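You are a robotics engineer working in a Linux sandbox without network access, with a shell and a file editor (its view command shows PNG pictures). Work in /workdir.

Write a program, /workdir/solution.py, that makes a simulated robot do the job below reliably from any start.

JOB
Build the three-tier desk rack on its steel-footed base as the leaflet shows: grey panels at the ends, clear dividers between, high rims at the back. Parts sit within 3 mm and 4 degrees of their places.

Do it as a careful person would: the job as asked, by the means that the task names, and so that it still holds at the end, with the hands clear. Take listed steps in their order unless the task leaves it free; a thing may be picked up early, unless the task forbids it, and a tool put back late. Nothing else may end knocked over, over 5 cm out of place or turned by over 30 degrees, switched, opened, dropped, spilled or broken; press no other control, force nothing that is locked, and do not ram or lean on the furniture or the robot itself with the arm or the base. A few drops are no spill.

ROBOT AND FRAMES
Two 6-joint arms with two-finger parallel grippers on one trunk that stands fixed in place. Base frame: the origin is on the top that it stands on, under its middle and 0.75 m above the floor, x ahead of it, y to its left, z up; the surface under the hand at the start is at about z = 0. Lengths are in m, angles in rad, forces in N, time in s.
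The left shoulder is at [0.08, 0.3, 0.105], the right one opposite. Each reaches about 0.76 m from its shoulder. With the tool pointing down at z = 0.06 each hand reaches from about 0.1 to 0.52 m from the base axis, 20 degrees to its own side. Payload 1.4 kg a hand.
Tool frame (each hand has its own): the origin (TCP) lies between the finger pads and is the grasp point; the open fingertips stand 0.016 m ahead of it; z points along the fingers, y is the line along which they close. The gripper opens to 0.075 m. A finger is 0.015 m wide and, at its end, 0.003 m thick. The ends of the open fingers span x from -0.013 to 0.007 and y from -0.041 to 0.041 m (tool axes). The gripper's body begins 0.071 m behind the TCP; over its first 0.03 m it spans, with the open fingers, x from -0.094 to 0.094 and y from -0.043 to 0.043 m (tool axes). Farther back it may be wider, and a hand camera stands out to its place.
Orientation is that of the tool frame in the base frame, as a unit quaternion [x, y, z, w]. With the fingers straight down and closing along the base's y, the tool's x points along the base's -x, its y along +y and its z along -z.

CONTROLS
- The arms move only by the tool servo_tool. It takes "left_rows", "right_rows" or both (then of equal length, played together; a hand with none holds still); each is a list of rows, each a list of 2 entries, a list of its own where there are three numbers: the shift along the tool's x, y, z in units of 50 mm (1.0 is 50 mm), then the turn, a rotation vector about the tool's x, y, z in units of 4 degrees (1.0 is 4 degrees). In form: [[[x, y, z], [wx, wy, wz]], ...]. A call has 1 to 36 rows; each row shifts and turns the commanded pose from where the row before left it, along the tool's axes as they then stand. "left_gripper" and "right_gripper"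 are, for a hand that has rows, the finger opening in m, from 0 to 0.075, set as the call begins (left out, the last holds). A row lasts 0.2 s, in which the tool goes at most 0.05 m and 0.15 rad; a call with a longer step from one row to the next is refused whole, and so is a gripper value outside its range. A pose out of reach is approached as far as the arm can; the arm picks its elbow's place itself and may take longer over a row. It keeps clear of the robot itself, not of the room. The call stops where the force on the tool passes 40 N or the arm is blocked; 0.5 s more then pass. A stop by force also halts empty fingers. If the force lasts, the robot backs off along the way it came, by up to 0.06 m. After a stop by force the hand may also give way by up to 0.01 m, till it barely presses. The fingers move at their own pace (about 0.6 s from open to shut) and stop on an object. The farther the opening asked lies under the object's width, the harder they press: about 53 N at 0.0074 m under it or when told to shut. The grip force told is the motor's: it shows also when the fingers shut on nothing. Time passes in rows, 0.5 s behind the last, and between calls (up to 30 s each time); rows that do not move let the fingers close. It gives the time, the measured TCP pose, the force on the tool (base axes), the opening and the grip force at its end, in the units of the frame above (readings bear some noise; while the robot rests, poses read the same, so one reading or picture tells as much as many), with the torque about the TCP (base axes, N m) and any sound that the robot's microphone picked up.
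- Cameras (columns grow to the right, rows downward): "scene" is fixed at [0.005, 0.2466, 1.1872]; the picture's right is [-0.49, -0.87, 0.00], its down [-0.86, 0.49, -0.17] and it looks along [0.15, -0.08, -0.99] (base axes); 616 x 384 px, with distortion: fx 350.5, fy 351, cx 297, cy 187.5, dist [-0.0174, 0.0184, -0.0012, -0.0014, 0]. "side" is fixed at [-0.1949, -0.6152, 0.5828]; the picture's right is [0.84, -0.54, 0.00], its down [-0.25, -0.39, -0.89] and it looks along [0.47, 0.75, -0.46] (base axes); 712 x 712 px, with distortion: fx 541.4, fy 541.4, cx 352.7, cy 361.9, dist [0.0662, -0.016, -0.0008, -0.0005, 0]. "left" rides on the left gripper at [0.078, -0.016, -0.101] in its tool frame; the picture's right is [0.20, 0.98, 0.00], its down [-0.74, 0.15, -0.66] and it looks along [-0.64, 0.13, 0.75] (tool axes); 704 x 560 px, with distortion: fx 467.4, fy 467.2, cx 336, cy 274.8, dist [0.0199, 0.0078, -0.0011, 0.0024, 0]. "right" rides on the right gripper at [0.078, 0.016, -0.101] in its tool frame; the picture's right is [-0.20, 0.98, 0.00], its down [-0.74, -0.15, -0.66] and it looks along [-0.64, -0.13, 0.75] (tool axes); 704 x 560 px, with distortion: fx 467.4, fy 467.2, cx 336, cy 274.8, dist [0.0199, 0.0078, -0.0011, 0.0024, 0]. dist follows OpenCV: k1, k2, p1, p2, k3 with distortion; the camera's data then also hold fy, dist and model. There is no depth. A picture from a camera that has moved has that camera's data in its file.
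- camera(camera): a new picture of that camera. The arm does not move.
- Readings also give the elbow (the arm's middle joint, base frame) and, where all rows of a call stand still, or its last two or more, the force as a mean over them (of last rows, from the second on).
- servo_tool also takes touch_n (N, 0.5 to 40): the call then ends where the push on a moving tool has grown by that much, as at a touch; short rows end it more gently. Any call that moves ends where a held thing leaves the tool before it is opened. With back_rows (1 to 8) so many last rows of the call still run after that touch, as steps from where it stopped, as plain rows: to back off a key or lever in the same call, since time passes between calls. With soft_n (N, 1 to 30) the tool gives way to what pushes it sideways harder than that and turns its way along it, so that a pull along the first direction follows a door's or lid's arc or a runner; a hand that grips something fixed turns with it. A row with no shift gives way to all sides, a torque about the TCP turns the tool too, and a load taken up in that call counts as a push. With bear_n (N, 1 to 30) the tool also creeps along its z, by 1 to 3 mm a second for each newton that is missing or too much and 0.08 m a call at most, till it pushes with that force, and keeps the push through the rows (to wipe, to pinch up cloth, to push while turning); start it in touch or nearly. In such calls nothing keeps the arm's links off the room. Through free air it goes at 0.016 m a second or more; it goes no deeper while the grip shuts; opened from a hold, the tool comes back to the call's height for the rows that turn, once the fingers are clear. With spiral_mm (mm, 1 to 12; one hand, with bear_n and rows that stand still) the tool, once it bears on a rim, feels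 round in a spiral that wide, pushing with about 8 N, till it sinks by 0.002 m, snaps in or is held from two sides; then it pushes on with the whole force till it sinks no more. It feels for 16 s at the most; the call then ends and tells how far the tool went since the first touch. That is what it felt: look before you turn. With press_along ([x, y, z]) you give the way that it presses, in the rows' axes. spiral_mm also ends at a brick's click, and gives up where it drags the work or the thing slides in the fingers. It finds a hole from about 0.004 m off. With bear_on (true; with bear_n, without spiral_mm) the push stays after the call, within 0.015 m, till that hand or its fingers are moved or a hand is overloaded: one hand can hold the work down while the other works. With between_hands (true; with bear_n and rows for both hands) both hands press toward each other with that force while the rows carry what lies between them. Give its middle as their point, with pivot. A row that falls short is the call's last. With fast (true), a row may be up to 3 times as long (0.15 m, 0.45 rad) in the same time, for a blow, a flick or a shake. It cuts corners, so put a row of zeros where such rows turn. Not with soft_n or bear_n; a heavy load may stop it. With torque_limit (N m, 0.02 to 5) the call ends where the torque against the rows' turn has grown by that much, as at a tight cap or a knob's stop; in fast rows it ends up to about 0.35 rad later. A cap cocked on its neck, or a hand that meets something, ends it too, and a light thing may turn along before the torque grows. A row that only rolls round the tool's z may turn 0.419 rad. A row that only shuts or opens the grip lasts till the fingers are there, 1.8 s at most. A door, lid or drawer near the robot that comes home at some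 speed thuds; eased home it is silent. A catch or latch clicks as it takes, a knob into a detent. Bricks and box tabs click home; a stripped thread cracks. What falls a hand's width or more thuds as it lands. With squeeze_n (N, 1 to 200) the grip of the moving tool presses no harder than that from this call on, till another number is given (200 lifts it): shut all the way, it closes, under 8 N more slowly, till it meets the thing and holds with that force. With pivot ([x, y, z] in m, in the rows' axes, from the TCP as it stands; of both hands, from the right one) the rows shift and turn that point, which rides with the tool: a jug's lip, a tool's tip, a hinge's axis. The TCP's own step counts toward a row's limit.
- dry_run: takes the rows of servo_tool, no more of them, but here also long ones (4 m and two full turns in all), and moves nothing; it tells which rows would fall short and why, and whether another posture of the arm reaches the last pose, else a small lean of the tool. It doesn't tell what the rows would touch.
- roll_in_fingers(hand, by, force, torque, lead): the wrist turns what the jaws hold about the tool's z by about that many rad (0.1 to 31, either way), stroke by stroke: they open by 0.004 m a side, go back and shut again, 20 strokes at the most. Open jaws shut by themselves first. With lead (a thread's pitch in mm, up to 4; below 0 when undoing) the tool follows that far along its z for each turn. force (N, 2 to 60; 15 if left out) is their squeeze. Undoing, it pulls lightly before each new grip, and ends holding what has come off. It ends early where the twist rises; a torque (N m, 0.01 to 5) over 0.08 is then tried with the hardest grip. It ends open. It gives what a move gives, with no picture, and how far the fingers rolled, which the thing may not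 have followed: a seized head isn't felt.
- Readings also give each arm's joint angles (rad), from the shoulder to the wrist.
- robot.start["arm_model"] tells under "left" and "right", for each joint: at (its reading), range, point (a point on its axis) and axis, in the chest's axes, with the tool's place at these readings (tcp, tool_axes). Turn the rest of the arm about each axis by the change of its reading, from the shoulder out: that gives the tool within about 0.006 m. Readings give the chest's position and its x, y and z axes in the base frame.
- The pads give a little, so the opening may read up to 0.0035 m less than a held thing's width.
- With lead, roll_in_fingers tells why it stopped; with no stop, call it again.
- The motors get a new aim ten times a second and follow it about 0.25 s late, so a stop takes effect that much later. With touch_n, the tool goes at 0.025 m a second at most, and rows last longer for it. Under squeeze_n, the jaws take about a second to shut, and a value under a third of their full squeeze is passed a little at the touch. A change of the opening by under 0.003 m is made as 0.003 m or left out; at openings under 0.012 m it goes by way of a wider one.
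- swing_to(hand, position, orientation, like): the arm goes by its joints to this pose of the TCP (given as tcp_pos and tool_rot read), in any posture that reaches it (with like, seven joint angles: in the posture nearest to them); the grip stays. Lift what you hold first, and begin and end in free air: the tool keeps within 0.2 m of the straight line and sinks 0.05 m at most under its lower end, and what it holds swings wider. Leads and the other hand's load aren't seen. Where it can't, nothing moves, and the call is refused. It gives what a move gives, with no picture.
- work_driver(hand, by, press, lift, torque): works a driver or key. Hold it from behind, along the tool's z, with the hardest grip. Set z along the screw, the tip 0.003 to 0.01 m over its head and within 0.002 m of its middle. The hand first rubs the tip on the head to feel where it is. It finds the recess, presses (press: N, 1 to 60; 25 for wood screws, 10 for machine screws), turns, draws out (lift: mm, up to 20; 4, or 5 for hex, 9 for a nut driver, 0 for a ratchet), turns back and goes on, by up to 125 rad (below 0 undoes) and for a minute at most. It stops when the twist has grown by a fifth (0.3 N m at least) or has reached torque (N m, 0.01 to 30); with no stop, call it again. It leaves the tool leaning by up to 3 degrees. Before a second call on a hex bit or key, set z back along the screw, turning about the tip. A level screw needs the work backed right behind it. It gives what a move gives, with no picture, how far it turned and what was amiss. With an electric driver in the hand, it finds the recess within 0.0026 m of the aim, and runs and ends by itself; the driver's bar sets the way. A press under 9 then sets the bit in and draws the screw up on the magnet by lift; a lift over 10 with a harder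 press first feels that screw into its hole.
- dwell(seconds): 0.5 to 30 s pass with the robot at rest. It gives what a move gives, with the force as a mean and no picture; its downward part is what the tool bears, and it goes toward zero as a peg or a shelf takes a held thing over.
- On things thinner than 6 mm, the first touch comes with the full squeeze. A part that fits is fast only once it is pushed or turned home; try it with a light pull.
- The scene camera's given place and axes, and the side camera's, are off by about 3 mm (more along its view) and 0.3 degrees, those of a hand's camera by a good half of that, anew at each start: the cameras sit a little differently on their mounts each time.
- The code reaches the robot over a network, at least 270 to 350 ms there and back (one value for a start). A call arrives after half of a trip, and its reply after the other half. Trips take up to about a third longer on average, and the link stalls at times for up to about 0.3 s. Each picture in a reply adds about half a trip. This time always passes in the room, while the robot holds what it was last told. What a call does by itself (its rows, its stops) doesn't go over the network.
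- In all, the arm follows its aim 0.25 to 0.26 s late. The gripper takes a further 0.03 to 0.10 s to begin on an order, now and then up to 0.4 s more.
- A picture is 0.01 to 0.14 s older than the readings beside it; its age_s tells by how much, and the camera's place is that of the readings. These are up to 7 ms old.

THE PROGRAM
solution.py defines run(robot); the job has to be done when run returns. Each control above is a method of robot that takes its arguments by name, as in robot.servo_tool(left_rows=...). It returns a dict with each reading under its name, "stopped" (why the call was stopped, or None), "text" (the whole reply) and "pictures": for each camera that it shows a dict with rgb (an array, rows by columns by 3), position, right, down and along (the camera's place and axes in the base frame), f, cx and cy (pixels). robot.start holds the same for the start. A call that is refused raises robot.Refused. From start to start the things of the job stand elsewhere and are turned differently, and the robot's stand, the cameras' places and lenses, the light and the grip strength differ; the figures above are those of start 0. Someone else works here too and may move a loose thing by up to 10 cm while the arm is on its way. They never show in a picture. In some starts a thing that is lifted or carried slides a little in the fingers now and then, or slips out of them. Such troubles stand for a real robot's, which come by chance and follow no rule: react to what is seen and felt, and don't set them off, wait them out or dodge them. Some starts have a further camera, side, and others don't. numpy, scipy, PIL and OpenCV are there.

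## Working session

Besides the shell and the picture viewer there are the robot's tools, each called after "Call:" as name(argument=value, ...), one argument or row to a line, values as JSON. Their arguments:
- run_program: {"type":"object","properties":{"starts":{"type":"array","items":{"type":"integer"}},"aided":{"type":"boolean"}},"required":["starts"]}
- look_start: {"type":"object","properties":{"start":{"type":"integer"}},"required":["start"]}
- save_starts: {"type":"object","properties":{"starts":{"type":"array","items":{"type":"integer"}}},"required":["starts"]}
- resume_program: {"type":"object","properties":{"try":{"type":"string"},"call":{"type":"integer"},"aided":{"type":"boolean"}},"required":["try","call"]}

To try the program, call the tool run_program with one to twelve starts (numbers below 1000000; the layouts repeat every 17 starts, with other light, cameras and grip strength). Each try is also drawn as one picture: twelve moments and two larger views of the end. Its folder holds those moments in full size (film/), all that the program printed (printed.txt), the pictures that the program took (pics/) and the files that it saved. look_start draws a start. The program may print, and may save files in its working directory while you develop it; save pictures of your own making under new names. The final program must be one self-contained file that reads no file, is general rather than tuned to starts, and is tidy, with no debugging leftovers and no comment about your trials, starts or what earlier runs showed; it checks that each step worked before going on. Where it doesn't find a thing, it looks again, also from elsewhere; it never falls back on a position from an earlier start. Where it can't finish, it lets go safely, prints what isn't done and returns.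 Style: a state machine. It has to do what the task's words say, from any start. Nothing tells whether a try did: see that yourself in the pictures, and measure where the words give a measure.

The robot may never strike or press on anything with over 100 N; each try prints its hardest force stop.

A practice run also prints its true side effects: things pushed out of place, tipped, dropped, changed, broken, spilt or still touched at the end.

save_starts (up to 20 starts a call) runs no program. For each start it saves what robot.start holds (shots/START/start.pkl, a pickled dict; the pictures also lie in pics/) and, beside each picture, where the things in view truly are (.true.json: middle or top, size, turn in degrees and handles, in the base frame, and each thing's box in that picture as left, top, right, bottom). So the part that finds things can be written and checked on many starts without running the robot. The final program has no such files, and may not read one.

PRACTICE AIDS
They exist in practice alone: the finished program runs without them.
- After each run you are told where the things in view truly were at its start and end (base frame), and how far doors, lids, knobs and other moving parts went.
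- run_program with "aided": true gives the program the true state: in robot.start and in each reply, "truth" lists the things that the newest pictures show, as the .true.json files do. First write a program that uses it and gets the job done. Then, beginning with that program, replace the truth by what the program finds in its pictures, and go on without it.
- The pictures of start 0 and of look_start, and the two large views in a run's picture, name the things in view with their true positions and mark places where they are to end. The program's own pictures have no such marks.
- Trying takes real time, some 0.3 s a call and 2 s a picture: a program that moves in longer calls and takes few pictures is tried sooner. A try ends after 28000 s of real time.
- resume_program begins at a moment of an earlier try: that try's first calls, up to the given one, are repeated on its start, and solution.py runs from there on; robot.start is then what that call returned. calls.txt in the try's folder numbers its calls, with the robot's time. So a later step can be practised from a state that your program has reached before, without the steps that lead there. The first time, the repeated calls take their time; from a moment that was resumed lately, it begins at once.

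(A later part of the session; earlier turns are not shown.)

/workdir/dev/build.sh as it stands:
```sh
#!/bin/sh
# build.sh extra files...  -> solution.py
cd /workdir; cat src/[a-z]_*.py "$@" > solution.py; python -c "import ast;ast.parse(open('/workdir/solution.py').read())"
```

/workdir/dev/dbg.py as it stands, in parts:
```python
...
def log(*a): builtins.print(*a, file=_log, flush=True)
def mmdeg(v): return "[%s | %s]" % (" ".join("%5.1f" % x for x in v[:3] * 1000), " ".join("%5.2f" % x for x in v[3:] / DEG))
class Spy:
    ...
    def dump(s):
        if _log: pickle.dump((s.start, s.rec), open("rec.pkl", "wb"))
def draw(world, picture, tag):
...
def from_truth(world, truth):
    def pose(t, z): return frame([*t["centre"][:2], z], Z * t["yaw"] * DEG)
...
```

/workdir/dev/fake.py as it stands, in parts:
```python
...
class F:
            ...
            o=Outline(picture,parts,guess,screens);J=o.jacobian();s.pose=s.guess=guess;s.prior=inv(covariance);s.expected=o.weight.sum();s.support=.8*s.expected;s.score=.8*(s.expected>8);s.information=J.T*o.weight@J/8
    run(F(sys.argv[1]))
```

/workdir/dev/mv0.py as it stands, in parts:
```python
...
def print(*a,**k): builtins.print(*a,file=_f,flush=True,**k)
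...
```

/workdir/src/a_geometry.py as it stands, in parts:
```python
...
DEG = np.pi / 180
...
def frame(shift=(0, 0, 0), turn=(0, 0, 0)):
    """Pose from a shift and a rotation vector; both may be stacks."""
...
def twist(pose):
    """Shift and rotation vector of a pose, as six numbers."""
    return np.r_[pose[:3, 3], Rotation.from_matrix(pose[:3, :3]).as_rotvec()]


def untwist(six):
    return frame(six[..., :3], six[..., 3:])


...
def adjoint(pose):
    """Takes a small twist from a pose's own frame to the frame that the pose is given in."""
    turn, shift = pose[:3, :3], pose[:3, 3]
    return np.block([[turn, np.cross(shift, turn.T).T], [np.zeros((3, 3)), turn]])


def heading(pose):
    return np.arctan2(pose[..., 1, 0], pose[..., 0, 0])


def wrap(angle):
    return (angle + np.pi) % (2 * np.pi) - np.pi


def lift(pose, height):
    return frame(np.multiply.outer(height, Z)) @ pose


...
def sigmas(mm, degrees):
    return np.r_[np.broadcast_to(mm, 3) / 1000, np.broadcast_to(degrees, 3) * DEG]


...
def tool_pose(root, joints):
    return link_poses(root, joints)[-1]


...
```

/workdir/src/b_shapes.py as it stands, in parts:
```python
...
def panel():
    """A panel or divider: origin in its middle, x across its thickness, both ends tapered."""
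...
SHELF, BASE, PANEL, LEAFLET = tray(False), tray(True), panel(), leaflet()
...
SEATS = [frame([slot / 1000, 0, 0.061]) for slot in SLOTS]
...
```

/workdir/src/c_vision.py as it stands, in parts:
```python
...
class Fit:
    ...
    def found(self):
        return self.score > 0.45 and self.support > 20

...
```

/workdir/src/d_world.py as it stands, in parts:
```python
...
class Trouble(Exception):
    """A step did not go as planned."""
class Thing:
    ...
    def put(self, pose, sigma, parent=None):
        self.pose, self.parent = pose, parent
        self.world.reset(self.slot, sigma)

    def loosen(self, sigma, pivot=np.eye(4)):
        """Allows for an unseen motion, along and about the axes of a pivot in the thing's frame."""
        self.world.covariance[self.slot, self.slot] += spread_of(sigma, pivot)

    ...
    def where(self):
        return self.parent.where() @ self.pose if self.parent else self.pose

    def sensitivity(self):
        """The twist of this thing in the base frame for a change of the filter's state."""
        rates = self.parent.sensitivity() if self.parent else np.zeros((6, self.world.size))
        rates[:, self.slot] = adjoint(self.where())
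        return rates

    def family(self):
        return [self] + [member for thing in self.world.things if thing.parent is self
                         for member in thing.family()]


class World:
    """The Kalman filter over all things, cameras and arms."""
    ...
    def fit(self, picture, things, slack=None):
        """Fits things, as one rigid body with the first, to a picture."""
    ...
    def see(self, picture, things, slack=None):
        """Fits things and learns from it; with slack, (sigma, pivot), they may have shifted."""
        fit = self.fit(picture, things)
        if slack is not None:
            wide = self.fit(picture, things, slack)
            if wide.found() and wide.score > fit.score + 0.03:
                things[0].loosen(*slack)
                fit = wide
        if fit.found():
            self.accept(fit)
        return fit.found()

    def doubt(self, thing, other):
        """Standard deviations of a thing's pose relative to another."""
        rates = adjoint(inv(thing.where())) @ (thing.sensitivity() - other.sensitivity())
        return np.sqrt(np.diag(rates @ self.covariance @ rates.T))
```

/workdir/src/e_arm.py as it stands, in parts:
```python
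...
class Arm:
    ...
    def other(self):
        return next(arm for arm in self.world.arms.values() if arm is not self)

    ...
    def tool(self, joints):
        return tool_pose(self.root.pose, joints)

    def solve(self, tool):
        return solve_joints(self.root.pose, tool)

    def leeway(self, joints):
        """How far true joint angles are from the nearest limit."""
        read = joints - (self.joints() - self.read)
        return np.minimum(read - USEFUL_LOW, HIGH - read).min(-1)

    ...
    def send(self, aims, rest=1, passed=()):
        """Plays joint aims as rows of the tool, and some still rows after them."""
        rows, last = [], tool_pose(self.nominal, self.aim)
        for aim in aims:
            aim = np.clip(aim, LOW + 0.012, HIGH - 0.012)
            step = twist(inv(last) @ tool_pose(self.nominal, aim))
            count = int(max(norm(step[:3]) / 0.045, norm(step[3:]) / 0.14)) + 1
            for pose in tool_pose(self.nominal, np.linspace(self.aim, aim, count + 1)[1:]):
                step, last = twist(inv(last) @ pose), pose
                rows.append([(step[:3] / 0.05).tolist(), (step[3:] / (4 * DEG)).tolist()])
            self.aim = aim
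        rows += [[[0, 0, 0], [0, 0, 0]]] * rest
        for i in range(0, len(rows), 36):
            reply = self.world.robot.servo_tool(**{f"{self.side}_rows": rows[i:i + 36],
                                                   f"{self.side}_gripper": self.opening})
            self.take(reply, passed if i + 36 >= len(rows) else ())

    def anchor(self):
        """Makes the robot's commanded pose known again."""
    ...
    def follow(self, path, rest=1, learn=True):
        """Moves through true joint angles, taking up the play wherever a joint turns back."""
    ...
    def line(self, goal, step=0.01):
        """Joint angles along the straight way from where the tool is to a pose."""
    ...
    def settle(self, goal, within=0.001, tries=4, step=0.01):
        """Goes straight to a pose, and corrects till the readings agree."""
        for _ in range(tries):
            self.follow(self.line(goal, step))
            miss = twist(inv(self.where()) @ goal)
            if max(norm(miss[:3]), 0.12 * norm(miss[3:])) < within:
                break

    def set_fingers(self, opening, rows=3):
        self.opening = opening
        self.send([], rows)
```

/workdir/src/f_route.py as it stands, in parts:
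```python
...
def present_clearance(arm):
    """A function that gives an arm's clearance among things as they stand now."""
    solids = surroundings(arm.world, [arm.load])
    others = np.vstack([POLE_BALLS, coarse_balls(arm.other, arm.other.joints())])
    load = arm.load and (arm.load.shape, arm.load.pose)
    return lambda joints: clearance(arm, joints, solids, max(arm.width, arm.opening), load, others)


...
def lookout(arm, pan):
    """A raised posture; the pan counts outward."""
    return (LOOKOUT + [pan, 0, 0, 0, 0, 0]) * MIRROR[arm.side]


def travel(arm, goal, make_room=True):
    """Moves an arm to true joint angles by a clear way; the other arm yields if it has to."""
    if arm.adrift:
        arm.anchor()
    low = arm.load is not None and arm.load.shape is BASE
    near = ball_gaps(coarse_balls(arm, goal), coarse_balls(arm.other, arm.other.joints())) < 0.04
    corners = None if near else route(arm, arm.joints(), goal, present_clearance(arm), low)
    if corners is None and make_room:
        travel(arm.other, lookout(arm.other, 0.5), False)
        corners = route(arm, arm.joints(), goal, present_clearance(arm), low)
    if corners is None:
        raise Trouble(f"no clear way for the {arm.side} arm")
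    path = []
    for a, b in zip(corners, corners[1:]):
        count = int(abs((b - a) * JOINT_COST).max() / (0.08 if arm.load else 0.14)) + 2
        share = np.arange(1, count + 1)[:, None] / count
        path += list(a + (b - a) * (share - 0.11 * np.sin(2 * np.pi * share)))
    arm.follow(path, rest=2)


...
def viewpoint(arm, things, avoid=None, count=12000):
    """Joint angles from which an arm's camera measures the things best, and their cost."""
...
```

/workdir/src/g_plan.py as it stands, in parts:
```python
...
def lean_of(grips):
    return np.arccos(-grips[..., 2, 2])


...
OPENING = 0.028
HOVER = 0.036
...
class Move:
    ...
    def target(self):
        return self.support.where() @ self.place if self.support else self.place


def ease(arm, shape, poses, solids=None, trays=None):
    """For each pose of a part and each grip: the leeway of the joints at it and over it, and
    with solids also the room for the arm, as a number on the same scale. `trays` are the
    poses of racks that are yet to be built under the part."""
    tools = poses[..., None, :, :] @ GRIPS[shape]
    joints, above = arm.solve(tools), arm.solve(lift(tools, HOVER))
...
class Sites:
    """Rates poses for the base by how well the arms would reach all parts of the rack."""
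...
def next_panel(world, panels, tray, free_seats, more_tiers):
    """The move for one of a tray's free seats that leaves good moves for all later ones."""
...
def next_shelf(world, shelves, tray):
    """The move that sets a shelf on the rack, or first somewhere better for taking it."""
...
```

View /workdir/start0/pics/000_scene.png

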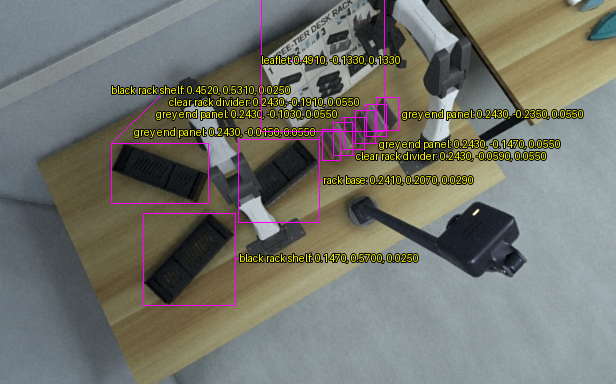

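View /workdir/start0/pics/000_side.png

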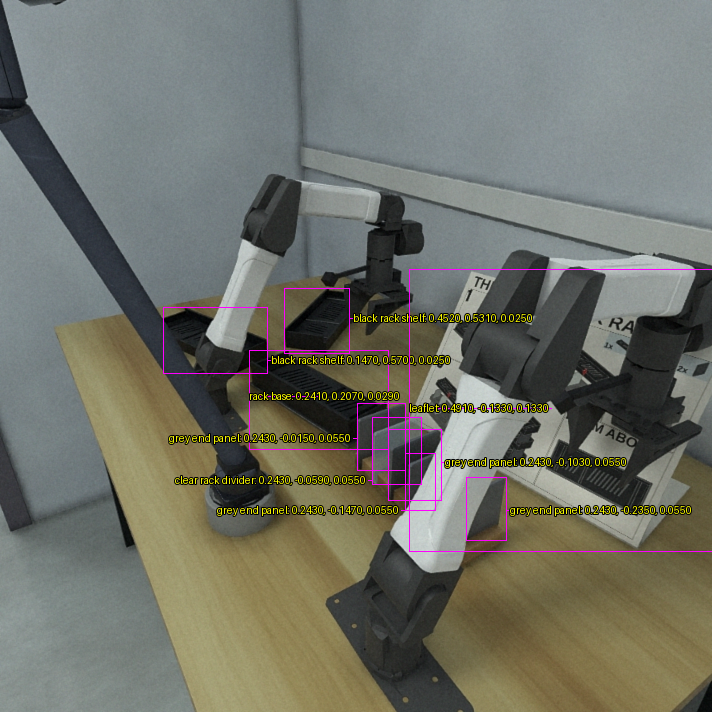

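```bash
cd /workdir; python - <<'E'
import re
p='src/d_world.py';s=open(p).read()
a=s.index('    def doubt(self')
s=s[:a]+'''    def doubt(self, thing, other):
        """Standard deviations, along a thing's axes, of its corners as seen from another thing."""
        rates = adjoint(inv(thing.where())) @ (thing.sensitivity() - other.sensitivity())
        rates = np.array([adjoint(frame(-corner))[:3] for corner in thing.corners()]) @ rates
        return np.sqrt(((rates @ self.covariance) * rates).sum(2).max(0))
'''
s=s.replace('''        fit = self.fit(picture, things)
        if slack is not None:
''','''        fit = self.fit(picture, things)
        if slack is not None and fit.score < 0.8:
''')
s=s.replace('''    def family(self):''','''    def move_under(self, parent, sigma):
        """Gives the thing another parent and leaves it where it is."""
        self.put(inv(parent.where()) @ self.where() if parent else self.where(), sigma, parent)

    def family(self):''')
open(p,'w').write(s)
p='src/e_arm.py';s=open(p).read()
s=s.replace('''        rows, last = [], tool_pose(self.nominal, self.aim)
        for aim in aims:''','''        rows, last = [], tool_pose(self.nominal, self.aim)
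        if self.adrift:
            self.anchor()
        for aim in aims:''')
open(p,'w').write(s)
p='src/f_route.py';s=open(p).read()
s=s.replace('''    if arm.adrift:
        arm.anchor()
    low =''','''    low =''')
open(p,'w').write(s)
E
cat > src/i_machine.py <<'E'


# ---------------------------------------------------------------- the job

NUDGE = sigmas([10, 10, 0], [0, 0, 3])
SLIDE = sigmas([3, 0.1, 3], [0.7, 4, 0.3])
ENTRY = {PANEL: 0.0157, SHELF: 0.01}
MOST_SETBACKS = 3


def hover(arm, tool):
    """Joint angles over a pose of the tool, as high as the arm gets with ease."""
    joints = arm.solve(lift(tool, np.linspace(0.07, HOVER, 5)))
    gaps = present_clearance(arm)(joints)
    return joints[(np.minimum(arm.leeway(joints), 0.1) + 5 * np.minimum(gaps, 0.02)).argmax()]


def rise(arm):
    arm.follow(arm.line(arm.tool(hover(arm, arm.where())), 0.006), learn=False)


class Builder:
    """The state machine: each state is a method that returns the next one, or None at the end."""

    def __init__(self, robot):
        self.world = World(robot)
        self.base, self.holder, self.shelves, self.panels = None, None, [], []
        self.move, self.sited, self.tries, self.setbacks = None, False, 0, 0

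    def work(self):
        state = self.survey
        while state:
            try:
                state = state()
            except (Trouble, self.world.robot.Refused) as trouble:
                print(f"Setback in {state.__name__}: {trouble}")
                self.setbacks += 1
                state = self.recover if self.setbacks < MOST_SETBACKS else None

    def rack(self):
        """The trays that are in place, from the base up."""
        return [thing for thing in self.base.family() if thing.shape is not PANEL]

    def free_seats(self, tray):
        taken = [panel.pose[0, 3] for panel in self.panels if panel.parent is tray]
        return [i for i, seat in enumerate(SEATS) if all(abs(x - seat[0, 3]) > 0.03 for x in taken)]

    def slack(self, thing):
        """How a thing may have shifted unseen."""
        if isinstance(thing.parent, Arm):
            return SLIDE, inv(thing.pose)
        return (NUDGE if thing.parent is None else sigmas(2, 2)), np.eye(4)

    def look(self, name, *wanted):
        """Takes a picture and learns from it; tells for each wanted thing whether it is there."""
        picture = self.world.picture(name)
        for thing in self.world.things:
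            if thing.parent is None and (thing not in wanted or thing.family()[1:]):
                self.world.see(picture, thing.family())
        return [self.world.see(picture, [thing], self.slack(thing)) for thing in wanted]

    def watch(self, arm, *things):
        """Takes an arm to where its camera sees the things well; tells whether it could."""
        joints, _ = viewpoint(arm, things)
        if joints is not None and norm(joints - arm.joints()) > 0.01:
            travel(arm, joints, make_room=arm.other.load is None)
        return joints is not None

    # ------------------------------------------------------------ states

    def choose(self):
        """Picks the next move in the leaflet's order."""
        world, rack = self.world, self.rack()
        panels = [panel for panel in self.panels if panel not in self.base.family()]
        shelves = [shelf for shelf in self.shelves if shelf not in rack]
        if not shelves:
            return self.inspect
        if not self.sited:
            self.move = Sites(world, self.base, shelves, panels).move(0.03)
            self.sited = self.move is None
        if self.sited and self.free_seats(rack[-1]):
            self.move = next_panel(world, panels, rack[-1], self.free_seats(rack[-1]), len(shelves) - 1)
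        elif self.sited:
            self.move = next_shelf(world, shelves, rack[-1])
        if self.move.quality < -0.05:
            raise Trouble(f"no arm reaches for the {self.move.thing.name}")
        return self.approach

    def approach(self):
        """Brings the open fingers over the thing, looking ever closer."""
        thing, arm, grip = self.move.thing, self.move.arm, self.move.grip
        arm.opening = OPENING
        if self.world.doubt(thing, arm).max() > 0.005 and self.watch(arm, thing):
            self.look(arm.side, thing)
        travel(arm, hover(arm, thing.where() @ grip))
        for height in (HOVER, HOVER - 0.012, 0):
            if not all(self.look(arm.side, thing)) and height:
                raise Trouble(f"the {thing.name} is not where it was")
            arm.settle(lift(thing.where() @ grip, height), 0.0015)
        return self.grasp

    def grasp(self):
        thing, arm, grip = self.move.thing, self.move.arm, self.move.grip
        arm.set_fingers(0, 5)
        if not 0.003 < arm.width < 0.009:
            raise Trouble(f"the fingers missed the {thing.name}")
        shift = twist(grip @ inv(arm.where()) @ thing.where() @ inv(grip) @ grip)
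        shift = twist(inv(arm.where()) @ thing.where() @ grip) * [1, 0, 1, 0, 1, 0]
        thing.put(untwist(shift) @ inv(grip), sigmas(0.2, 0.1), arm)
        thing.loosen(sigmas([1.5, 0.3, 1.5], [1, 1, 0.5]), grip)
        arm.load, self.tries = thing, 0
        return self.carry

    def carry(self):
        """Lifts the thing, checks how it hangs, and brings it over its place."""
        move, thing, arm = self.move, self.move.thing, self.move.arm
        rise(arm)
        if not all(self.look(arm.side, thing)):
            print("not seen in hand")
        target = move.target()
        if thing.shape is PANEL:
            target = move.support.where() @ frame(-0.01 * Y) @ move.place
        travel(arm, hover(arm, target @ inv(thing.pose)))
        thing.loosen(0.15 * SLIDE, inv(thing.pose))
        return self.align if move.support else self.seat

    def align(self):
        """Lines the thing up just over its slots, with the other hand's camera if need be."""
        move, thing, arm = self.move, self.move.thing, self.move.arm
        self.look(arm.side, move.support, thing)
        cameras = [arm.side]
        if self.tries or self.world.doubt(thing, move.support)[:2].max() > 0.0008 or thing.shape is SHELF:
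            if self.watch(arm.other, move.support, thing):
                cameras.append(arm.other.side)
                self.look(arm.other.side, move.support, thing)
        for height in [HOVER] + [ENTRY[thing.shape] + 0.005] * 4:
            arm.settle(lift(move.target(), height) @ inv(thing.pose), 0.0007)
            for camera in cameras:
                self.look(camera, move.support, thing)
            if height < HOVER and abs(move.misses()[:, :2]).max() < 0.001:
                break
        return self.seat

    def seat(self):
        """Sets the thing down, with a light push."""
        move, thing, arm = self.move, self.move.thing, self.move.arm
        if not move.support:
            self.look(arm.side, thing)
            arm.settle(lift(move.target(), 0.01) @ inv(thing.pose), 0.002)
        arm.follow(arm.line(lift(move.target(), -0.005) @ inv(thing.pose), 0.003), 2, learn=False)
        thing.loosen(0.3 * SLIDE, inv(thing.pose))
        if move.support:
            self.look(arm.side, move.support, thing)
            self.look(arm.other.side, move.support, thing)
            if move.misses()[:, 2].max() > 0.004:
                self.tries += 1
                if self.tries < 3:
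                    return self.carry
        return self.release

    def release(self):
        move, thing, arm = self.move, self.move.thing, self.move.arm
        thing.move_under(move.support, sigmas(1.5, 1))
        arm.load = None
        arm.follow([arm.joints()], learn=False)
        arm.set_fingers(OPENING)
        rise(arm)
        return self.check

    def check(self):
        """Looks whether the thing has stayed where it was put."""
        move, thing, arm = self.move, self.move.thing, self.move.arm
        self.sited = True
        if not self.look(arm.side, move.support or thing, thing)[-1]:
            raise Trouble(f"the {thing.name} is not where it was put")
        return self.choose

    def inspect(self):
        for arm in self.world.arms.values():
            travel(arm, lookout(arm, 0.3))
        print("The rack is built.")

    def recover(self):
        return None


def run(robot):
    Builder(robot).work()
E
sed -i '/shift = twist(grip @ inv(arm.where()) @ thing.where() @ inv(grip) @ grip)/d' src/i_machine.py
python - <<'E'
p='/workdir/src/g_plan.py';s=open(p).read()
s=s.replace('''if self.support else self.place

''','''if self.support else self.place

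    def misses(self):
        """How far the thing's corners are from their places, along its axes."""
        corners = self.thing.corners()
        return carry(inv(self.target()) @ self.thing.where(), corners) - corners

''',1)
open(p,'w').write(s)
E
cat > dev/dbg2.py <<'E'
# hooks on the state machine
_look = Builder.look
def look_logged(self, name, *wanted):
    pic = []; _p = self.world.picture
    self.world.picture = lambda n: pic.append(_p(n)) or pic[0]
    try: r = _look(self, name, *wanted)
    finally: del self.world.picture
    draw(self.world, pic[0], self.now + " " + " ".join(t.name for t in wanted)); m = self.move
    if m and m.thing in wanted:
        if isinstance(m.thing.parent, Arm) or self.now == "check":
            log("   -> off", mmdeg(twist(inv(m.target()) @ m.thing.where())), "doubt", (self.world.doubt(m.thing, m.support) * 1000).round(1) if m.support else "", "in hand", mmdeg(twist(m.thing.pose @ m.grip)) if self.now != "check" else "")
        else: log("   -> rel", mmdeg(twist(inv(m.thing.where() @ m.grip) @ m.arm.where())), "doubt", (self.world.doubt(m.thing, m.arm) * 1000).round(1))
        if self.world.robot.truth: log("      true", true_off(self))
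    return r
Builder.look = look_logged
def true_of(self, thing):
    key = {PANEL: ("panel", "divider"), SHELF: ("shelf",), BASE: ("base",)}[thing.shape]; c = carry(thing.where(), [thing.corners().mean(0)])[0]
    ts = [t for t in self.world.robot.truth if any(k in t["name"] for k in key)]
    t = min(ts, key=lambda t: norm(t["centre"] - c), default=None)
    return t if t and norm(t["centre"] - c) < .04 else None
def true_off(self):
    m = self.move; a = true_of(self, m.thing)
    if not a: return None
    if not m.support or not (isinstance(m.thing.parent, Arm) or self.now == "check"): return a["centre"], a["yaw"], a["tilt"], "est", carry(m.thing.where(), [m.thing.corners().mean(0)])[0]
    b = true_of(self, m.support)
    if not b: return None
    S = frame(b["centre"], Z * b["yaw"] * DEG) @ frame(-m.support.corners().mean(0)) @ m.place
    return ((carry(inv(S), [a["centre"]])[0] - m.thing.corners().mean(0)) * 1000).round(1), "yaw", round(wrap(a["yaw"] * DEG - heading(S)) / DEG, 1), "tilt", a["tilt"]
def logged_state(name):
    f = getattr(Builder, name)
    def g(self):
        self.now = name; log("== %s  #%d t%.0f real %.0f" % (name, self.world.robot.n, self.world.robot.time, time.time() - _t0))
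        try: r = f(self)
        except Trouble as e: log("!! TROUBLE", e); raise
        if name == "choose" and self.move and r == self.approach:
            m = self.move; T = m.target()
            log("#### move %s by %s lean %.0f grip %s q %.2f to %s %.0f on %s" % (m.thing.name, m.arm.side, lean_of(m.grip) / DEG, m.grip[:3, 3].round(3), m.quality, T[:3, 3].round(3), heading(T) / DEG, m.support and m.support.name))
        return r
    g.__name__ = name; setattr(Builder, name, g)
if os.environ.get("AIDED", "1") == "1" and not hasattr(Builder, "survey"):
    def survey(self):
        w = self.world; r = w.robot; seen = {}
        for arm in w.arms.values():
            arm.follow(np.linspace(arm.joints(), [0, -0.25, 1.65, 1.35, 0, 0], 10)[1:], 0); travel(arm, lookout(arm, 1.2 if arm.side == "left" else -.6))
        for t in r.start["truth"]: seen[t["name"], tuple(t["centre"])] = t
        for name in w.cameras:
            r.camera(camera=name)
            for t in r.truth:
                if not any(k[0] == t["name"] and norm(np.subtract(k[1], t["centre"])) < .01 for k in seen): seen[t["name"], tuple(t["centre"])] = t
        self.base, self.shelves, self.holder, self.panels = from_truth(w, list(seen.values()))
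        for arm in w.arms.values():
            for pan in (0.4, -0.5) if arm.side == "left" else (-.6,):
                travel(arm, lookout(arm, pan)); p = w.picture(arm.side); w.see(p, w.things); draw(w, p, "lock")
        return self.choose
    Builder.survey = survey
for _n in "survey choose approach grasp carry align seat release check inspect recover give_up".split():
    if hasattr(Builder, _n): logged_state(_n)
def run(robot):
    spy = Spy(robot)
    try: Builder(spy).work()
    finally: spy.dump(); log("real", time.time() - _t0)
E
python - <<'E'
p='/workdir/dev/fake.py';s=open(p).read()
s=s.replace("    run(F(sys.argv[1]))","        def found(s): return s.support>20\n    run(F(sys.argv[1]))")
open(p,'w').write(s)
E
dev/build.sh dev/dbg.py dev/dbg2.py; cd dev; export OMP_NUM_THREADS=1 OPENBLAS_NUM_THREADS=1; time python fake.py 3 > f3.txt 2>&1; grep -v "fit \|true" f3.txt | cut -c1-200 | head -90; tail -5 f3.txt
```

```text
== survey  #0 t0 real 0
   #2 t3 l n9 at [0.2968 0.3    0.2226] miss [ -0.0  -0.0  -0.0 | -0.00 -0.00 -0.00] dq [0 0 0 0 0 0] F [0.2, -0.4, -0.2] w 0.0750
   #3 t10 l n14 at [0.2075 0.4701 0.3323] miss [ -0.0   0.0  -0.0 | -0.00  0.00  0.00] dq [0 0 0 0 0 0] F [0.2, -0.4, -0.2] w 0.0750
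   #5 t12 r n9 at [ 0.2968 -0.3     0.2226] miss [  0.0   0.0  -0.0 |  0.00  0.00  0.00] dq [0 0 0 0 0 0] F [0.1, 0.0, 0.2] w 0.0750
   #6 t17 r n9 at [ 0.1921 -0.1177  0.3323] miss [  0.0   0.0   0.0 | -0.00 -0.00 -0.00] dq [0 0 0 0 0 0] F [0.1, 0.0, 0.2] w 0.0750
   #11 t20 l n10 at [0.2847 0.3127 0.3323] miss [ -0.0  -0.0   0.0 | -0.00 -0.00  0.00] dq [0 0 0 0 0 0] F [0.2, -0.4, -0.2] w 0.0750
   #13 t24 l n11 at [0.2097 0.1318 0.3323] miss [ -0.0  -0.0  -0.0 | -0.00 -0.00 -0.00] dq [0 0 0 0 0 0] F [0.2, -0.4, -0.2] w 0.0750
   #15 t25 r n2 at [ 0.1921 -0.1177  0.3323] miss [ -0.0   0.0   0.0 |  0.00 -0.00  0.00] dq [0 0 0 0 0 0] F [0.1, 0.0, 0.2] w 0.0750
== choose  #16 t25 real 0
#### move base by left lean 0 grip [0.    0.049 0.046] q 0.30 to [0.298 0.196 0.008] 144 on None
== approach  #16 t25 real 11
   #17 t31 l n10 at [0.261  0.2068 0.1245] miss [  0.0   0.0   0.0 |  0.00 -0.00 -0.00] dq [0 0 0 0 0 0] F [0.2, -0.4, -0.2] w 0.0280
   -> rel [ -0.0   0.0 -70.0 | -0.00  0.00  0.00] doubt [1.6 1.7 2.1]
   #19 t33 l n4 at [0.261  0.2068 0.0905] miss [  0.0   0.0   0.0 |  0.00 -0.00 -0.00] dq [0 0 0 0 0 0] F [0.2, -0.4, -0.2] w 0.0280
   -> rel [  0.0   0.0 -36.0 | -0.00  0.00  0.00] doubt [1.5 1.6 2. ]
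   #21 t34 l n2 at [0.261  0.2068 0.0785] miss [  0.0   0.0   0.0 |  0.00 -0.00 -0.00] dq [0 0 0 0 0 0] F [0.2, -0.4, -0.2] w 0.0280
   -> rel [ -0.0   0.0 -24.0 | -0.00 -0.00  0.00] doubt [1.5 1.6 2. ]
   #23 t36 l n3 at [0.261  0.2068 0.0545] miss [  0.0   0.0   0.0 |  0.00 -0.00 -0.00] dq [0 0 0 0 0 0] F [0.2, -0.4, -0.2] w 0.0280
== grasp  #23 t36 real 11
== carry  #24 t38 real 11
   #25 t42 l n12 at [0.2654 0.2115 0.1327] miss [  4.4   4.7   8.2 |  1.22 -2.31  0.03] dq [  0 -17 -18   9  38   0] F [0.2, -0.4, -0.2] w 0.0057
   -> off [ 27.1 -43.7  80.3 | -2.42  1.00 -8.24] doubt  in hand [ -0.0   0.0   0.0 | -0.00 -0.00 -0.00]
   #27 t44 l n4 at [0.2726 0.1607 0.133 ] miss [  3.5   4.0   8.5 |  0.74 -2.13  0.02] dq [  0 -19 -17  12  32   0] F [0.2, -0.4, -0.2] w 0.0057
== seat  #27 t44 real 12
   -> off [ -1.5  -6.7  80.1 | -1.84  1.29  0.02] doubt  in hand [ -0.0   0.0   0.0 | -0.00 -0.00 -0.00]
   #29 t47 l n7 at [0.271  0.1581 0.0686] miss [  2.0   1.4   4.1 |  0.34 -0.88  0.00] dq [ 0 -9 -8  8 14  0] F [0.2, -0.4, -0.2] w 0.0057
   #30 t48 l n1 at [0.2702 0.1576 0.0665] miss [  1.1   0.9   2.0 |  0.24 -0.49  0.00] dq [ 0 -5 -4  4  8  0] F [0.2, -0.4, -0.2] w 0.0057
   #31 t49 l n1 at [0.2692 0.1568 0.0647] miss [  0.1   0.1   0.2 |  0.02 -0.05  0.00] dq [0 0 0 0 1 0] F [0.2, -0.4, -0.2] w 0.0057
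   #32 t52 l n6 at [0.269  0.1568 0.0495] miss [ -0.1   0.1  -0.0 |  0.01  0.01 -0.00] dq [0 0 0 0 0 0] F [0.2, -0.4, -0.2] w 0.0057
== release  #32 t52 real 12
   #33 t53 l n1 at [0.2636 0.1541 0.0415] miss [ -5.4  -2.6  -8.0 | -0.81  2.02  0.02] dq [  0  19  16 -14 -32   0] F [0.2, -0.4, -0.2] w 0.0057
   #35 t59 l n12 at [0.2599 0.1503 0.1035] miss [ -3.7  -3.8  -8.0 | -0.81  2.02  0.06] dq [  0  19  16 -14 -32   0] F [0.2, -0.4, -0.2] w 0.0280
== check  #35 t59 real 12
   -> off [  0.1  -0.0  -5.0 | -0.00 -0.02 -0.00] doubt  in hand 
== choose  #36 t59 real 12
#### move panel0 by right lean 60 grip [-0.    -0.029  0.026] q 0.26 to [0.197 0.269 0.064] -36 on base
== approach  #36 t59 real 12
   #37 t65 l n13 at [0.289  0.3332 0.3272] miss [  6.6  -1.9  -5.1 | -1.76  0.40 -1.21] dq [  0  19  16 -14 -32   0] F [0.2, -0.4, -0.2] w 0.0280
   #38 t70 r n10 at [0.2636 0.035  0.151 ] miss [  0.0  -0.0  -0.0 | -0.00  0.00 -0.00] dq [0 0 0 0 0 0] F [0.1, 0.0, 0.2] w 0.0280
   -> rel [-60.6  -0.0 -35.0 |  0.00  0.00 -0.00] doubt [1.9 2.3 1.8]
   #40 t72 r n4 at [0.2636 0.035  0.117 ] miss [  0.0  -0.0  -0.0 | -0.00  0.00  0.00] dq [0 0 0 0 0 0] F [0.1, 0.0, 0.2] w 0.0280
   -> rel [-31.2  -0.0 -18.0 |  0.00  0.00 -0.00] doubt [1.7 2.1 1.7]
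   #42 t74 r n2 at [0.2636 0.035  0.105 ] miss [  0.0  -0.0   0.0 | -0.00  0.00  0.00] dq [0 0 0 0 0 0] F [0.1, 0.0, 0.2] w 0.0280
   -> rel [-20.8  -0.0 -12.0 |  0.00  0.00 -0.00] doubt [1.7 2.1 1.7]
   #44 t75 r n3 at [0.2636 0.035  0.081 ] miss [  0.0   0.0  -0.0 | -0.00  0.00  0.00] dq [0 0 0 0 0 0] F [0.1, 0.0, 0.2] w 0.0280
== grasp  #44 t75 real 12
== carry  #45 t77 real 12
   #46 t81 r n12 at [0.2646 0.0351 0.1536] miss [  1.0   0.1   2.6 |  0.28 -0.50 -0.18] dq [ 0 -3 -2 -2 -8  0] F [0.1, 0.0, 0.2] w 0.0057
   -> off [215.9 -133.0  64.0 |  0.60  0.00 -54.44] doubt [1.3 2.6 2.8] in hand [  0.0  -0.0  -0.0 |  0.00 -0.00 -0.00]
   route right corners 3 gaps [36. 34.] goal [ 1.45  0.49  1.38  0.28 -0.43 -0.27] 0.1s
   #48 t85 r n10 at [0.1858 0.2545 0.1647] miss [  0.5   1.1   4.7 |  0.74 -0.16 -0.11] dq [ 0 -4 -3 -6 -2  0] F [0.1, 0.0, 0.2] w 0.0057
== align  #48 t85 real 12
   -> off [ -0.3  11.5  75.1 |  0.70  0.30 -0.11] doubt [1.8 2.5 3. ] in hand [ -0.0  -0.0  -0.0 |  0.00 -0.00  0.00]
   -> off [ -0.3  11.5  75.1 |  0.70  0.30 -0.11] doubt [1.2 1.2 2.6] in hand [ -0.0  -0.0  -0.0 |  0.00 -0.00  0.00]
   #51 t87 r n5 at [0.1797 0.2459 0.1283] miss [  0.3   0.7   2.3 |  0.36 -0.08 -0.06] dq [ 0 -2 -2 -3 -1  0] F [0.1, 0.0, 0.2] w 0.0057
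   #52 t88 r n1 at [0.1796 0.2456 0.1271] miss [  0.1   0.3   1.1 |  0.18 -0.04 -0.03] dq [ 0 -1 -1 -1 -1  0] F [0.1, 0.0, 0.2] w 0.0057
   #53 t90 r n1 at [0.1795 0.2453 0.1261] miss [  0.0   0.0   0.1 |  0.02 -0.00 -0.00] dq [0 0 0 0 0 0] F [0.1, 0.0, 0.2] w 0.0057
   -> off [ -0.0   0.0  36.1 |  0.02  0.01 -0.00] doubt [0.8 1.3 2.3] in hand [ -0.0  -0.0  -0.0 |  0.00 -0.00  0.00]
   -> off [ -0.0   0.0  36.1 |  0.02  0.01 -0.00] doubt [0.7 0.9 2.1] in hand [ -0.0  -0.0  -0.0 |  0.00 -0.00  0.00]
   #56 t91 r n2 at [0.1795 0.2455 0.1109] miss [  0.0   0.2   0.2 |  0.07 -0.01 -0.00] dq [ 0  0  0 -1  0  0] F [0.1, 0.0, 0.2] w 0.0057
   -> off [ -0.1   0.2  20.9 |  0.06  0.04 -0.00] doubt [0.6 1.  2.1] in hand [ -0.0  -0.0  -0.0 |  0.00 -0.00  0.00]
   -> off [ -0.1   0.2  20.9 |  0.06  0.04 -0.00] doubt [0.6 0.8 2. ] in hand [ -0.0  -0.0  -0.0 |  0.00 -0.00  0.00]
== seat  #58 t91 real 13
   #59 t95 r n9 at [0.1795 0.2453 0.085 ] miss [  0.0   0.0   0.0 |  0.00 -0.00 -0.00] dq [0 0 0 0 0 0] F [0.1, 0.0, 0.2] w 0.0057
   -> off [ -0.0   0.0  -5.0 |  0.00  0.00 -0.00] doubt [0.5 2.  2.7] in hand [ -0.0  -0.0  -0.0 | -0.00 -0.00  0.00]
   -> off [ -0.0   0.0  -5.0 |  0.00  0.00 -0.00] doubt [0.5 1.4 2.3] in hand [ -0.0  -0.0  -0.0 | -0.00 -0.00  0.00]
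== release  #61 t95 real 13
   #62 t96 r n1 at [0.179  0.2446 0.0814] miss [ -0.5  -0.7  -3.6 | -0.41  0.12  0.12] dq [0 4 3 0 2 0] F [0.1, 0.0, 0.2] w 0.0057
   #64 t101 r n12 at [0.1785 0.2433 0.1473] miss [ -0.5  -1.2  -4.1 | -0.68  0.15  0.11] dq [0 3 3 6 2 0] F [0.1, 0.0, 0.2] w 0.0280
== check  #64 t101 real 13
   -> off [ -0.0   0.0  -5.0 |  0.00  0.00 -0.00] doubt [1.  1.5 0.9] in hand 
== choose  #65 t101 real 13
#### move panel5 by right lean 30 grip [-0.    -0.017  0.026] q 0.27 to [0.399 0.124 0.064] -36 on base
== approach  #65 t101 real 13
   #66 t106 r n11 at [ 0.2743 -0.1857  0.1488] miss [ -1.7  -0.7  -2.2 | -0.28  0.65  0.06] dq [0 3 3 6 2 0] F [0.1, 0.0, 0.2] w 0.0280
   -> rel [-32.4  -0.7 -59.6 |  0.21  0.65 -0.19] doubt [0.9 1.6 1.5]
   #68 t108 r n4 at [ 0.2751 -0.1855  0.1159] miss [ -0.9  -0.5  -1.1 | -0.16  0.30  0.02] dq [0 2 2 3 1 0] F [0.1, 0.0, 0.2] w 0.0280
   -> rel [-16.7  -0.5 -30.7 |  0.13  0.30 -0.09] doubt [0.7 1.5 1.4]
   #70 t109 r n2 at [ 0.2755 -0.1852  0.1046] miss [ -0.5  -0.2  -0.4 | -0.07  0.13  0.01] dq [0 0 1 1 0 0] F [0.1, 0.0, 0.2] w 0.0280
   -> rel [-11.4  -0.2 -20.6 |  0.05  0.13 -0.04] doubt [0.6 1.5 1.4]
   #72 t111 r n3 at [ 0.2759 -0.185   0.0806] miss [ -0.1  -0.0  -0.4 | -0.05  0.08  0.00] dq [0 1 0 0 0 0] F [0.1, 0.0, 0.2] w 0.0280
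== grasp  #72 t111 real 14
== carry  #73 t113 real 14
   #74 t117 r n12 at [ 0.2769 -0.1848  0.1519] miss [  0.9   0.3   1.2 |  0.10 -0.32 -0.05] dq [ 0 -1 -2 -2 -2  0] F [0.1, 0.0, 0.2] w 0.0057
   -> off [ 95.4 -311.6  62.4 |  0.33 -0.12 -54.31] doubt [1.1 2.2 2.4] in hand [ -0.2   0.0  -0.3 | -0.00 -0.08  0.00]
   route right corners 4 gaps [36. 13.] goal [0.89 0.83 0.65 1.14 0.03 0.05] 0.2s
   #76 t124 r n30 at [0.395  0.1189 0.1367] miss [  0.5   0.8   2.7 |  0.40 -0.28  0.02] dq [ 0 -3 -2 -3  1  0] F [0.1, 0.0, 0.2] w 0.0057
== align  #76 t124 real 14
   -> off [ -0.1  11.1  47.3 |  0.49  0.01  0.02] doubt [0.7 1.8 2.4] in hand [ -0.2   0.0  -0.3 |  0.00 -0.08  0.00]
   #78 t128 l n9 at [0.2805 0.1678 0.1891] miss [  0.0  -2.5  -2.8 | -0.77  0.77 -0.29] dq [  0   9   8  -7 -17   0] F [0.2, -0.4, -0.2] w 0.0280
      true None
!! TROUBLE no clear way for the left arm
Setback in align: no clear way for the left arm
== recover  #172 t280 real 23
real 22.56927180290222
real	0m23.361s
user	0m22.678s
sys	0m0.505s
```

```bash
cd /workdir; python - <<'E'
p='/workdir/src/i_machine.py';s=open(p).read()
s=s.replace("        arm.load = None\n","        arm.load, arm.bias = None, np.zeros(6)\n")
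open(p,'w').write(s)
E
dev/build.sh dev/dbg.py dev/dbg2.py; grep -v "fit \|true" dev/f3.txt | cut -c1-200 | tail -32
```

```text
== seat  #152 t241 real 21
   #153 t244 l n7 at [0.2691 0.1567 0.1446] miss [  0.1  -0.1   0.2 | -0.04 -0.06 -0.00] dq [ 0 -1  0  0  0  0] F [0.2, -0.4, -0.2] w 0.0057
   -> off [ -0.2  -0.0  -4.8 | -0.00  0.07 -0.00] doubt [0.8 0.5 1.1] in hand [ -0.0  -0.0  -0.0 | -0.00 -0.00 -0.00]
   -> off [ -0.2  -0.0  -4.8 | -0.00  0.07 -0.00] doubt [0.5 0.5 0.6] in hand [ -0.0  -0.0  -0.0 | -0.00 -0.00 -0.00]
== release  #155 t244 real 21
   #156 t246 l n1 at [0.267  0.1563 0.1426] miss [ -2.1  -0.3  -2.0 | -0.18  0.61  0.00] dq [ 0  0  7  0 -8  3] F [0.2, -0.4, -0.2] w 0.0057
   #158 t251 l n12 at [0.2649 0.156  0.209 ] miss [ -2.1  -0.3  -3.6 |  0.18  1.13  0.01] dq [ 0  6  7  5 -8  3] F [0.2, -0.4, -0.2] w 0.0280
== check  #158 t251 real 21
   -> off [ -0.2  -0.0  -4.8 | -0.00  0.07 -0.00] doubt [0.7 0.8 1.1] in hand 
== choose  #159 t251 real 22
#### move panel4 by right lean 60 grip [-0.    -0.029  0.026] q 0.26 to [0.327 0.175 0.159] -36 on shelf0
== approach  #159 t251 real 22
   #160 t256 r n11 at [ 0.2635 -0.1412  0.1506] miss [ -0.1  -0.2  -0.4 | -0.08  0.03 -0.00] dq [0 0 1 0 0 0] F [0.1, 0.0, 0.2] w 0.0280
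   -> rel [-60.3  -0.2 -34.9 |  0.04  0.03 -0.07] doubt [1.  1.2 0.9]
   #162 t258 r n4 at [ 0.2635 -0.1411  0.1167] miss [ -0.0  -0.1  -0.3 | -0.08  0.04 -0.00] dq [0 1 0 0 0 0] F [0.1, 0.0, 0.2] w 0.0280
   -> rel [-30.9  -0.1 -17.9 |  0.05  0.04 -0.07] doubt [0.6 1.1 0.9]
   #164 t260 r n2 at [ 0.2635 -0.1411  0.1048] miss [ -0.0  -0.1  -0.2 | -0.04  0.02 -0.00] dq [0 1 0 0 0 0] F [0.1, 0.0, 0.2] w 0.0280
   -> rel [-20.6  -0.1 -11.9 |  0.03  0.02 -0.03] doubt [0.5 1.  0.9]
   #166 t261 r n3 at [ 0.2636 -0.141   0.081 ] miss [  0.0  -0.0  -0.0 | -0.01 -0.00 -0.00] dq [0 0 0 0 0 0] F [0.1, 0.0, 0.2] w 0.0280
== grasp  #166 t261 real 22
== carry  #167 t263 real 22
   #168 t267 r n12 at [ 0.2644 -0.141   0.1532] miss [  0.9   0.0   2.3 |  0.27 -0.44 -0.21] dq [ 0 -2 -3 -3 -6  0] F [0.1, 0.0, 0.2] w 0.0057
   -> off [157.9 -276.1 -31.8 |  0.50  0.08 -54.49] doubt [1.  2.3 2.6] in hand [ -0.0   0.0  -0.0 |  0.00  0.00  0.00]
   #170 t274 l n13 at [0.283  0.3341 0.3288] miss [  0.7  -1.0  -3.6 | -0.87  0.66 -0.18] dq [ 0  5  7  5 -8  3] F [0.2, -0.4, -0.2] w 0.0280
   route right corners 4 gaps [36. 34.] goal [ 1.1   0.29  1.3   0.51 -0.13 -0.07] 0.2s
   #171 t280 r n23 at [0.3161 0.1602 0.2598] miss [  0.4   0.6   4.6 |  0.69 -0.35 -0.00] dq [ 0 -4 -3 -6  0  0] F [0.1, 0.0, 0.2] w 0.0057
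== align  #171 t280 real 22
   -> off [ -0.1  11.1  75.0 |  0.77  0.12 -0.00] doubt [3.3 2.5 4.1] in hand [ -0.0   0.0  -0.0 |  0.00  0.00 -0.00]
!! TROUBLE no clear way for the left arm
Setback in align: no clear way for the left arm
== recover  #172 t280 real 23
real 22.56927180290222
```

Call:
run_program(
  starts=[3,9,14,5],
  aided=true,
)

```text
start 3: the program ran to its end; ended at 782 s after 434 calls; force stops 0; side effects: none; picture: runs/010_start3/film.png
truly, at the start (base frame, m): rack base middle [0.295, 0.242, 0.029], turned 136.0 degrees; grey end panel middle [0.293, 0.035, 0.055], turned -90.0 degrees; clear rack divider middle [0.293, -0.009, 0.055], turned -90.0 degrees; grey end panel middle [0.293, -0.053, 0.055], turned -90.0 degrees; black rack shelf middle [0.152, 0.574, 0.025], turned -45.0 degrees; grey end panel middle [0.293, -0.097, 0.055], turned -90.0 degrees; clear rack divider middle [0.293, -0.141, 0.055], turned -90.0 degrees; grey end panel middle [0.293, -0.185, 0.055], turned -90.0 degrees; black rack shelf middle [0.429, 0.627, 0.025], turned -104.0 degrees; leaflet middle [0.584, -0.049, 0.133], turned -94.0 degrees
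truly, at the end (base frame, m): rack base middle [0.299, 0.195, 0.029], turned 147.0 degrees; grey end panel middle [0.195, 0.263, 0.069], turned -33.0 degrees; clear rack divider middle [0.328, 0.175, 0.069], turned -33.0 degrees; grey end panel middle [0.401, 0.126, 0.171], turned -34.0 degrees; black rack shelf middle [0.298, 0.195, 0.135], turned 147.0 degrees; grey end panel middle [0.195, 0.263, 0.171], turned -33.0 degrees; clear rack divider middle [0.293, -0.141, 0.055], turned -90.0 degrees; grey end panel middle [0.402, 0.127, 0.069], turned -33.0 degrees; black rack shelf middle [0.429, 0.627, 0.025], turned -104.0 degrees; leaflet middle [0.584, -0.049, 0.133], turned -94.0 degrees
Setback in check: the panel2 is not where it was put

start 9: the program ran to its end; ended at 132 s after 51 calls; force stops 0; side effects: rack uprighta is still touched; picture: runs/010_start9/film.png
truly, at the start (base frame, m): rack base middle [0.269, -0.122, 0.029], turned -91.0 degrees; grey end panel middle [0.293, -0.365, 0.055], turned -90.0 degrees; clear rack divider middle [0.293, -0.409, 0.055], turned -90.0 degrees; grey end panel middle [0.293, -0.453, 0.055], turned -90.0 degrees; black rack shelf middle [0.23, 0.251, 0.025], turned 94.0 degrees; grey end panel middle [0.293, -0.497, 0.055], turned -90.0 degrees; clear rack divider middle [0.293, -0.541, 0.055], turned -90.0 degrees; grey end panel middle [0.293, -0.585, 0.055], turned -90.0 degrees; black rack shelf middle [0.524, 0.223, 0.025], turned 49.0 degrees; leaflet middle [0.516, -0.359, 0.133], turned -70.0 degrees
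truly, at the end (base frame, m): rack base middle [0.222, -0.112, 0.029], turned -69.0 degrees; grey end panel middle [0.164, 0.0, 0.141], turned -69.0 degrees; clear rack divider middle [0.293, -0.409, 0.055], turned -90.0 degrees; grey end panel middle [0.293, -0.453, 0.055], turned -90.0 degrees; black rack shelf middle [0.23, 0.251, 0.025], turned 94.0 degrees; grey end panel middle [0.293, -0.497, 0.055], turned -90.0 degrees; clear rack divider middle [0.293, -0.541, 0.055], turned -90.0 degrees; grey end panel middle [0.293, -0.585, 0.055], turned -90.0 degrees; black rack shelf middle [0.524, 0.223, 0.025], turned 49.0 degrees
Setback in align: no clear way for the left arm

start 14: the program ran to its end; ended at 803 s after 405 calls; force stops 0; side effects: rack uprightc is still touched; picture: runs/010_start14/film.png
truly, at the start (base frame, m): rack base middle [0.331, -0.135, 0.029], turned -92.0 degrees; grey end panel middle [0.293, -0.365, 0.055], turned -90.0 degrees; clear rack divider middle [0.293, -0.409, 0.055], turned -90.0 degrees; grey end panel middle [0.293, -0.453, 0.055], turned -90.0 degrees; black rack shelf middle [0.188, 0.098, 0.025], turned -88.0 degrees; grey end panel middle [0.293, -0.497, 0.055], turned -90.0 degrees; clear rack divider middle [0.293, -0.541, 0.055], turned -90.0 degrees; grey end panel middle [0.293, -0.585, 0.055], turned -90.0 degrees; black rack shelf middle [0.399, 0.223, 0.025], turned -83.0 degrees; leaflet middle [0.562, -0.493, 0.133], turned -97.0 degrees
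truly, at the end (base frame, m): rack base middle [0.357, -0.124, 0.029], turned -78.0 degrees; grey end panel middle [0.33, -0.003, 0.069], turned -78.0 degrees; clear rack divider middle [0.349, -0.089, 0.171], turned -78.0 degrees; grey end panel middle [0.316, -0.004, 0.243], turned -77.0 degrees; black rack shelf middle [0.357, -0.124, 0.135], turned -78.0 degrees; grey end panel middle [0.383, -0.246, 0.069], turned -78.0 degrees; clear rack divider middle [0.349, -0.089, 0.069], turned -78.0 degrees; grey end panel middle [0.293, -0.585, 0.055], turned -90.0 degrees; black rack shelf middle [0.399, 0.223, 0.025], turned -83.0 degrees
not seen in hand
not seen in hand
Setback in align: no clear way for the left arm

start 5: the program ran to its end; ended at 142 s after 53 calls; force stops 0; side effects: rack uprighta is still touched; rack uprighta does not stay where it was left; picture: runs/010_start5/film.png
truly, at the start (base frame, m): rack base middle [0.25, 0.034, 0.029], turned 82.0 degrees; grey end panel middle [0.293, -0.165, 0.055], turned -90.0 degrees; clear rack divider middle [0.293, -0.209, 0.055], turned -90.0 degrees; grey end panel middle [0.293, -0.253, 0.055], turned -90.0 degrees; black rack shelf middle [0.185, 0.385, 0.025], turned -91.0 degrees; grey end panel middle [0.293, -0.297, 0.055], turned -90.0 degrees; clear rack divider middle [0.293, -0.341, 0.055], turned -90.0 degrees; grey end panel middle [0.293, -0.385, 0.055], turned -90.0 degrees; black rack shelf middle [0.482, 0.365, 0.025], turned 87.0 degrees; leaflet middle [0.539, -0.212, 0.133], turned -85.0 degrees
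truly, at the end (base frame, m): rack base middle [0.239, 0.042, 0.029], turned 126.0 degrees; grey end panel middle [0.293, -0.165, 0.055], turned -90.0 degrees; clear rack divider middle [0.293, -0.209, 0.055], turned -90.0 degrees; grey end panel middle [0.293, -0.253, 0.055], turned -90.0 degrees; black rack shelf middle [0.185, 0.385, 0.025], turned -91.0 degrees; grey end panel middle [0.166, 0.145, 0.098], turned -54.0 degrees; clear rack divider middle [0.293, -0.341, 0.055], turned -90.0 degrees; grey end panel middle [0.293, -0.385, 0.055], turned -90.0 degrees; black rack shelf middle [0.482, 0.365, 0.025], turned 87.0 degrees
Setback in align: no clear way for the left arm
```

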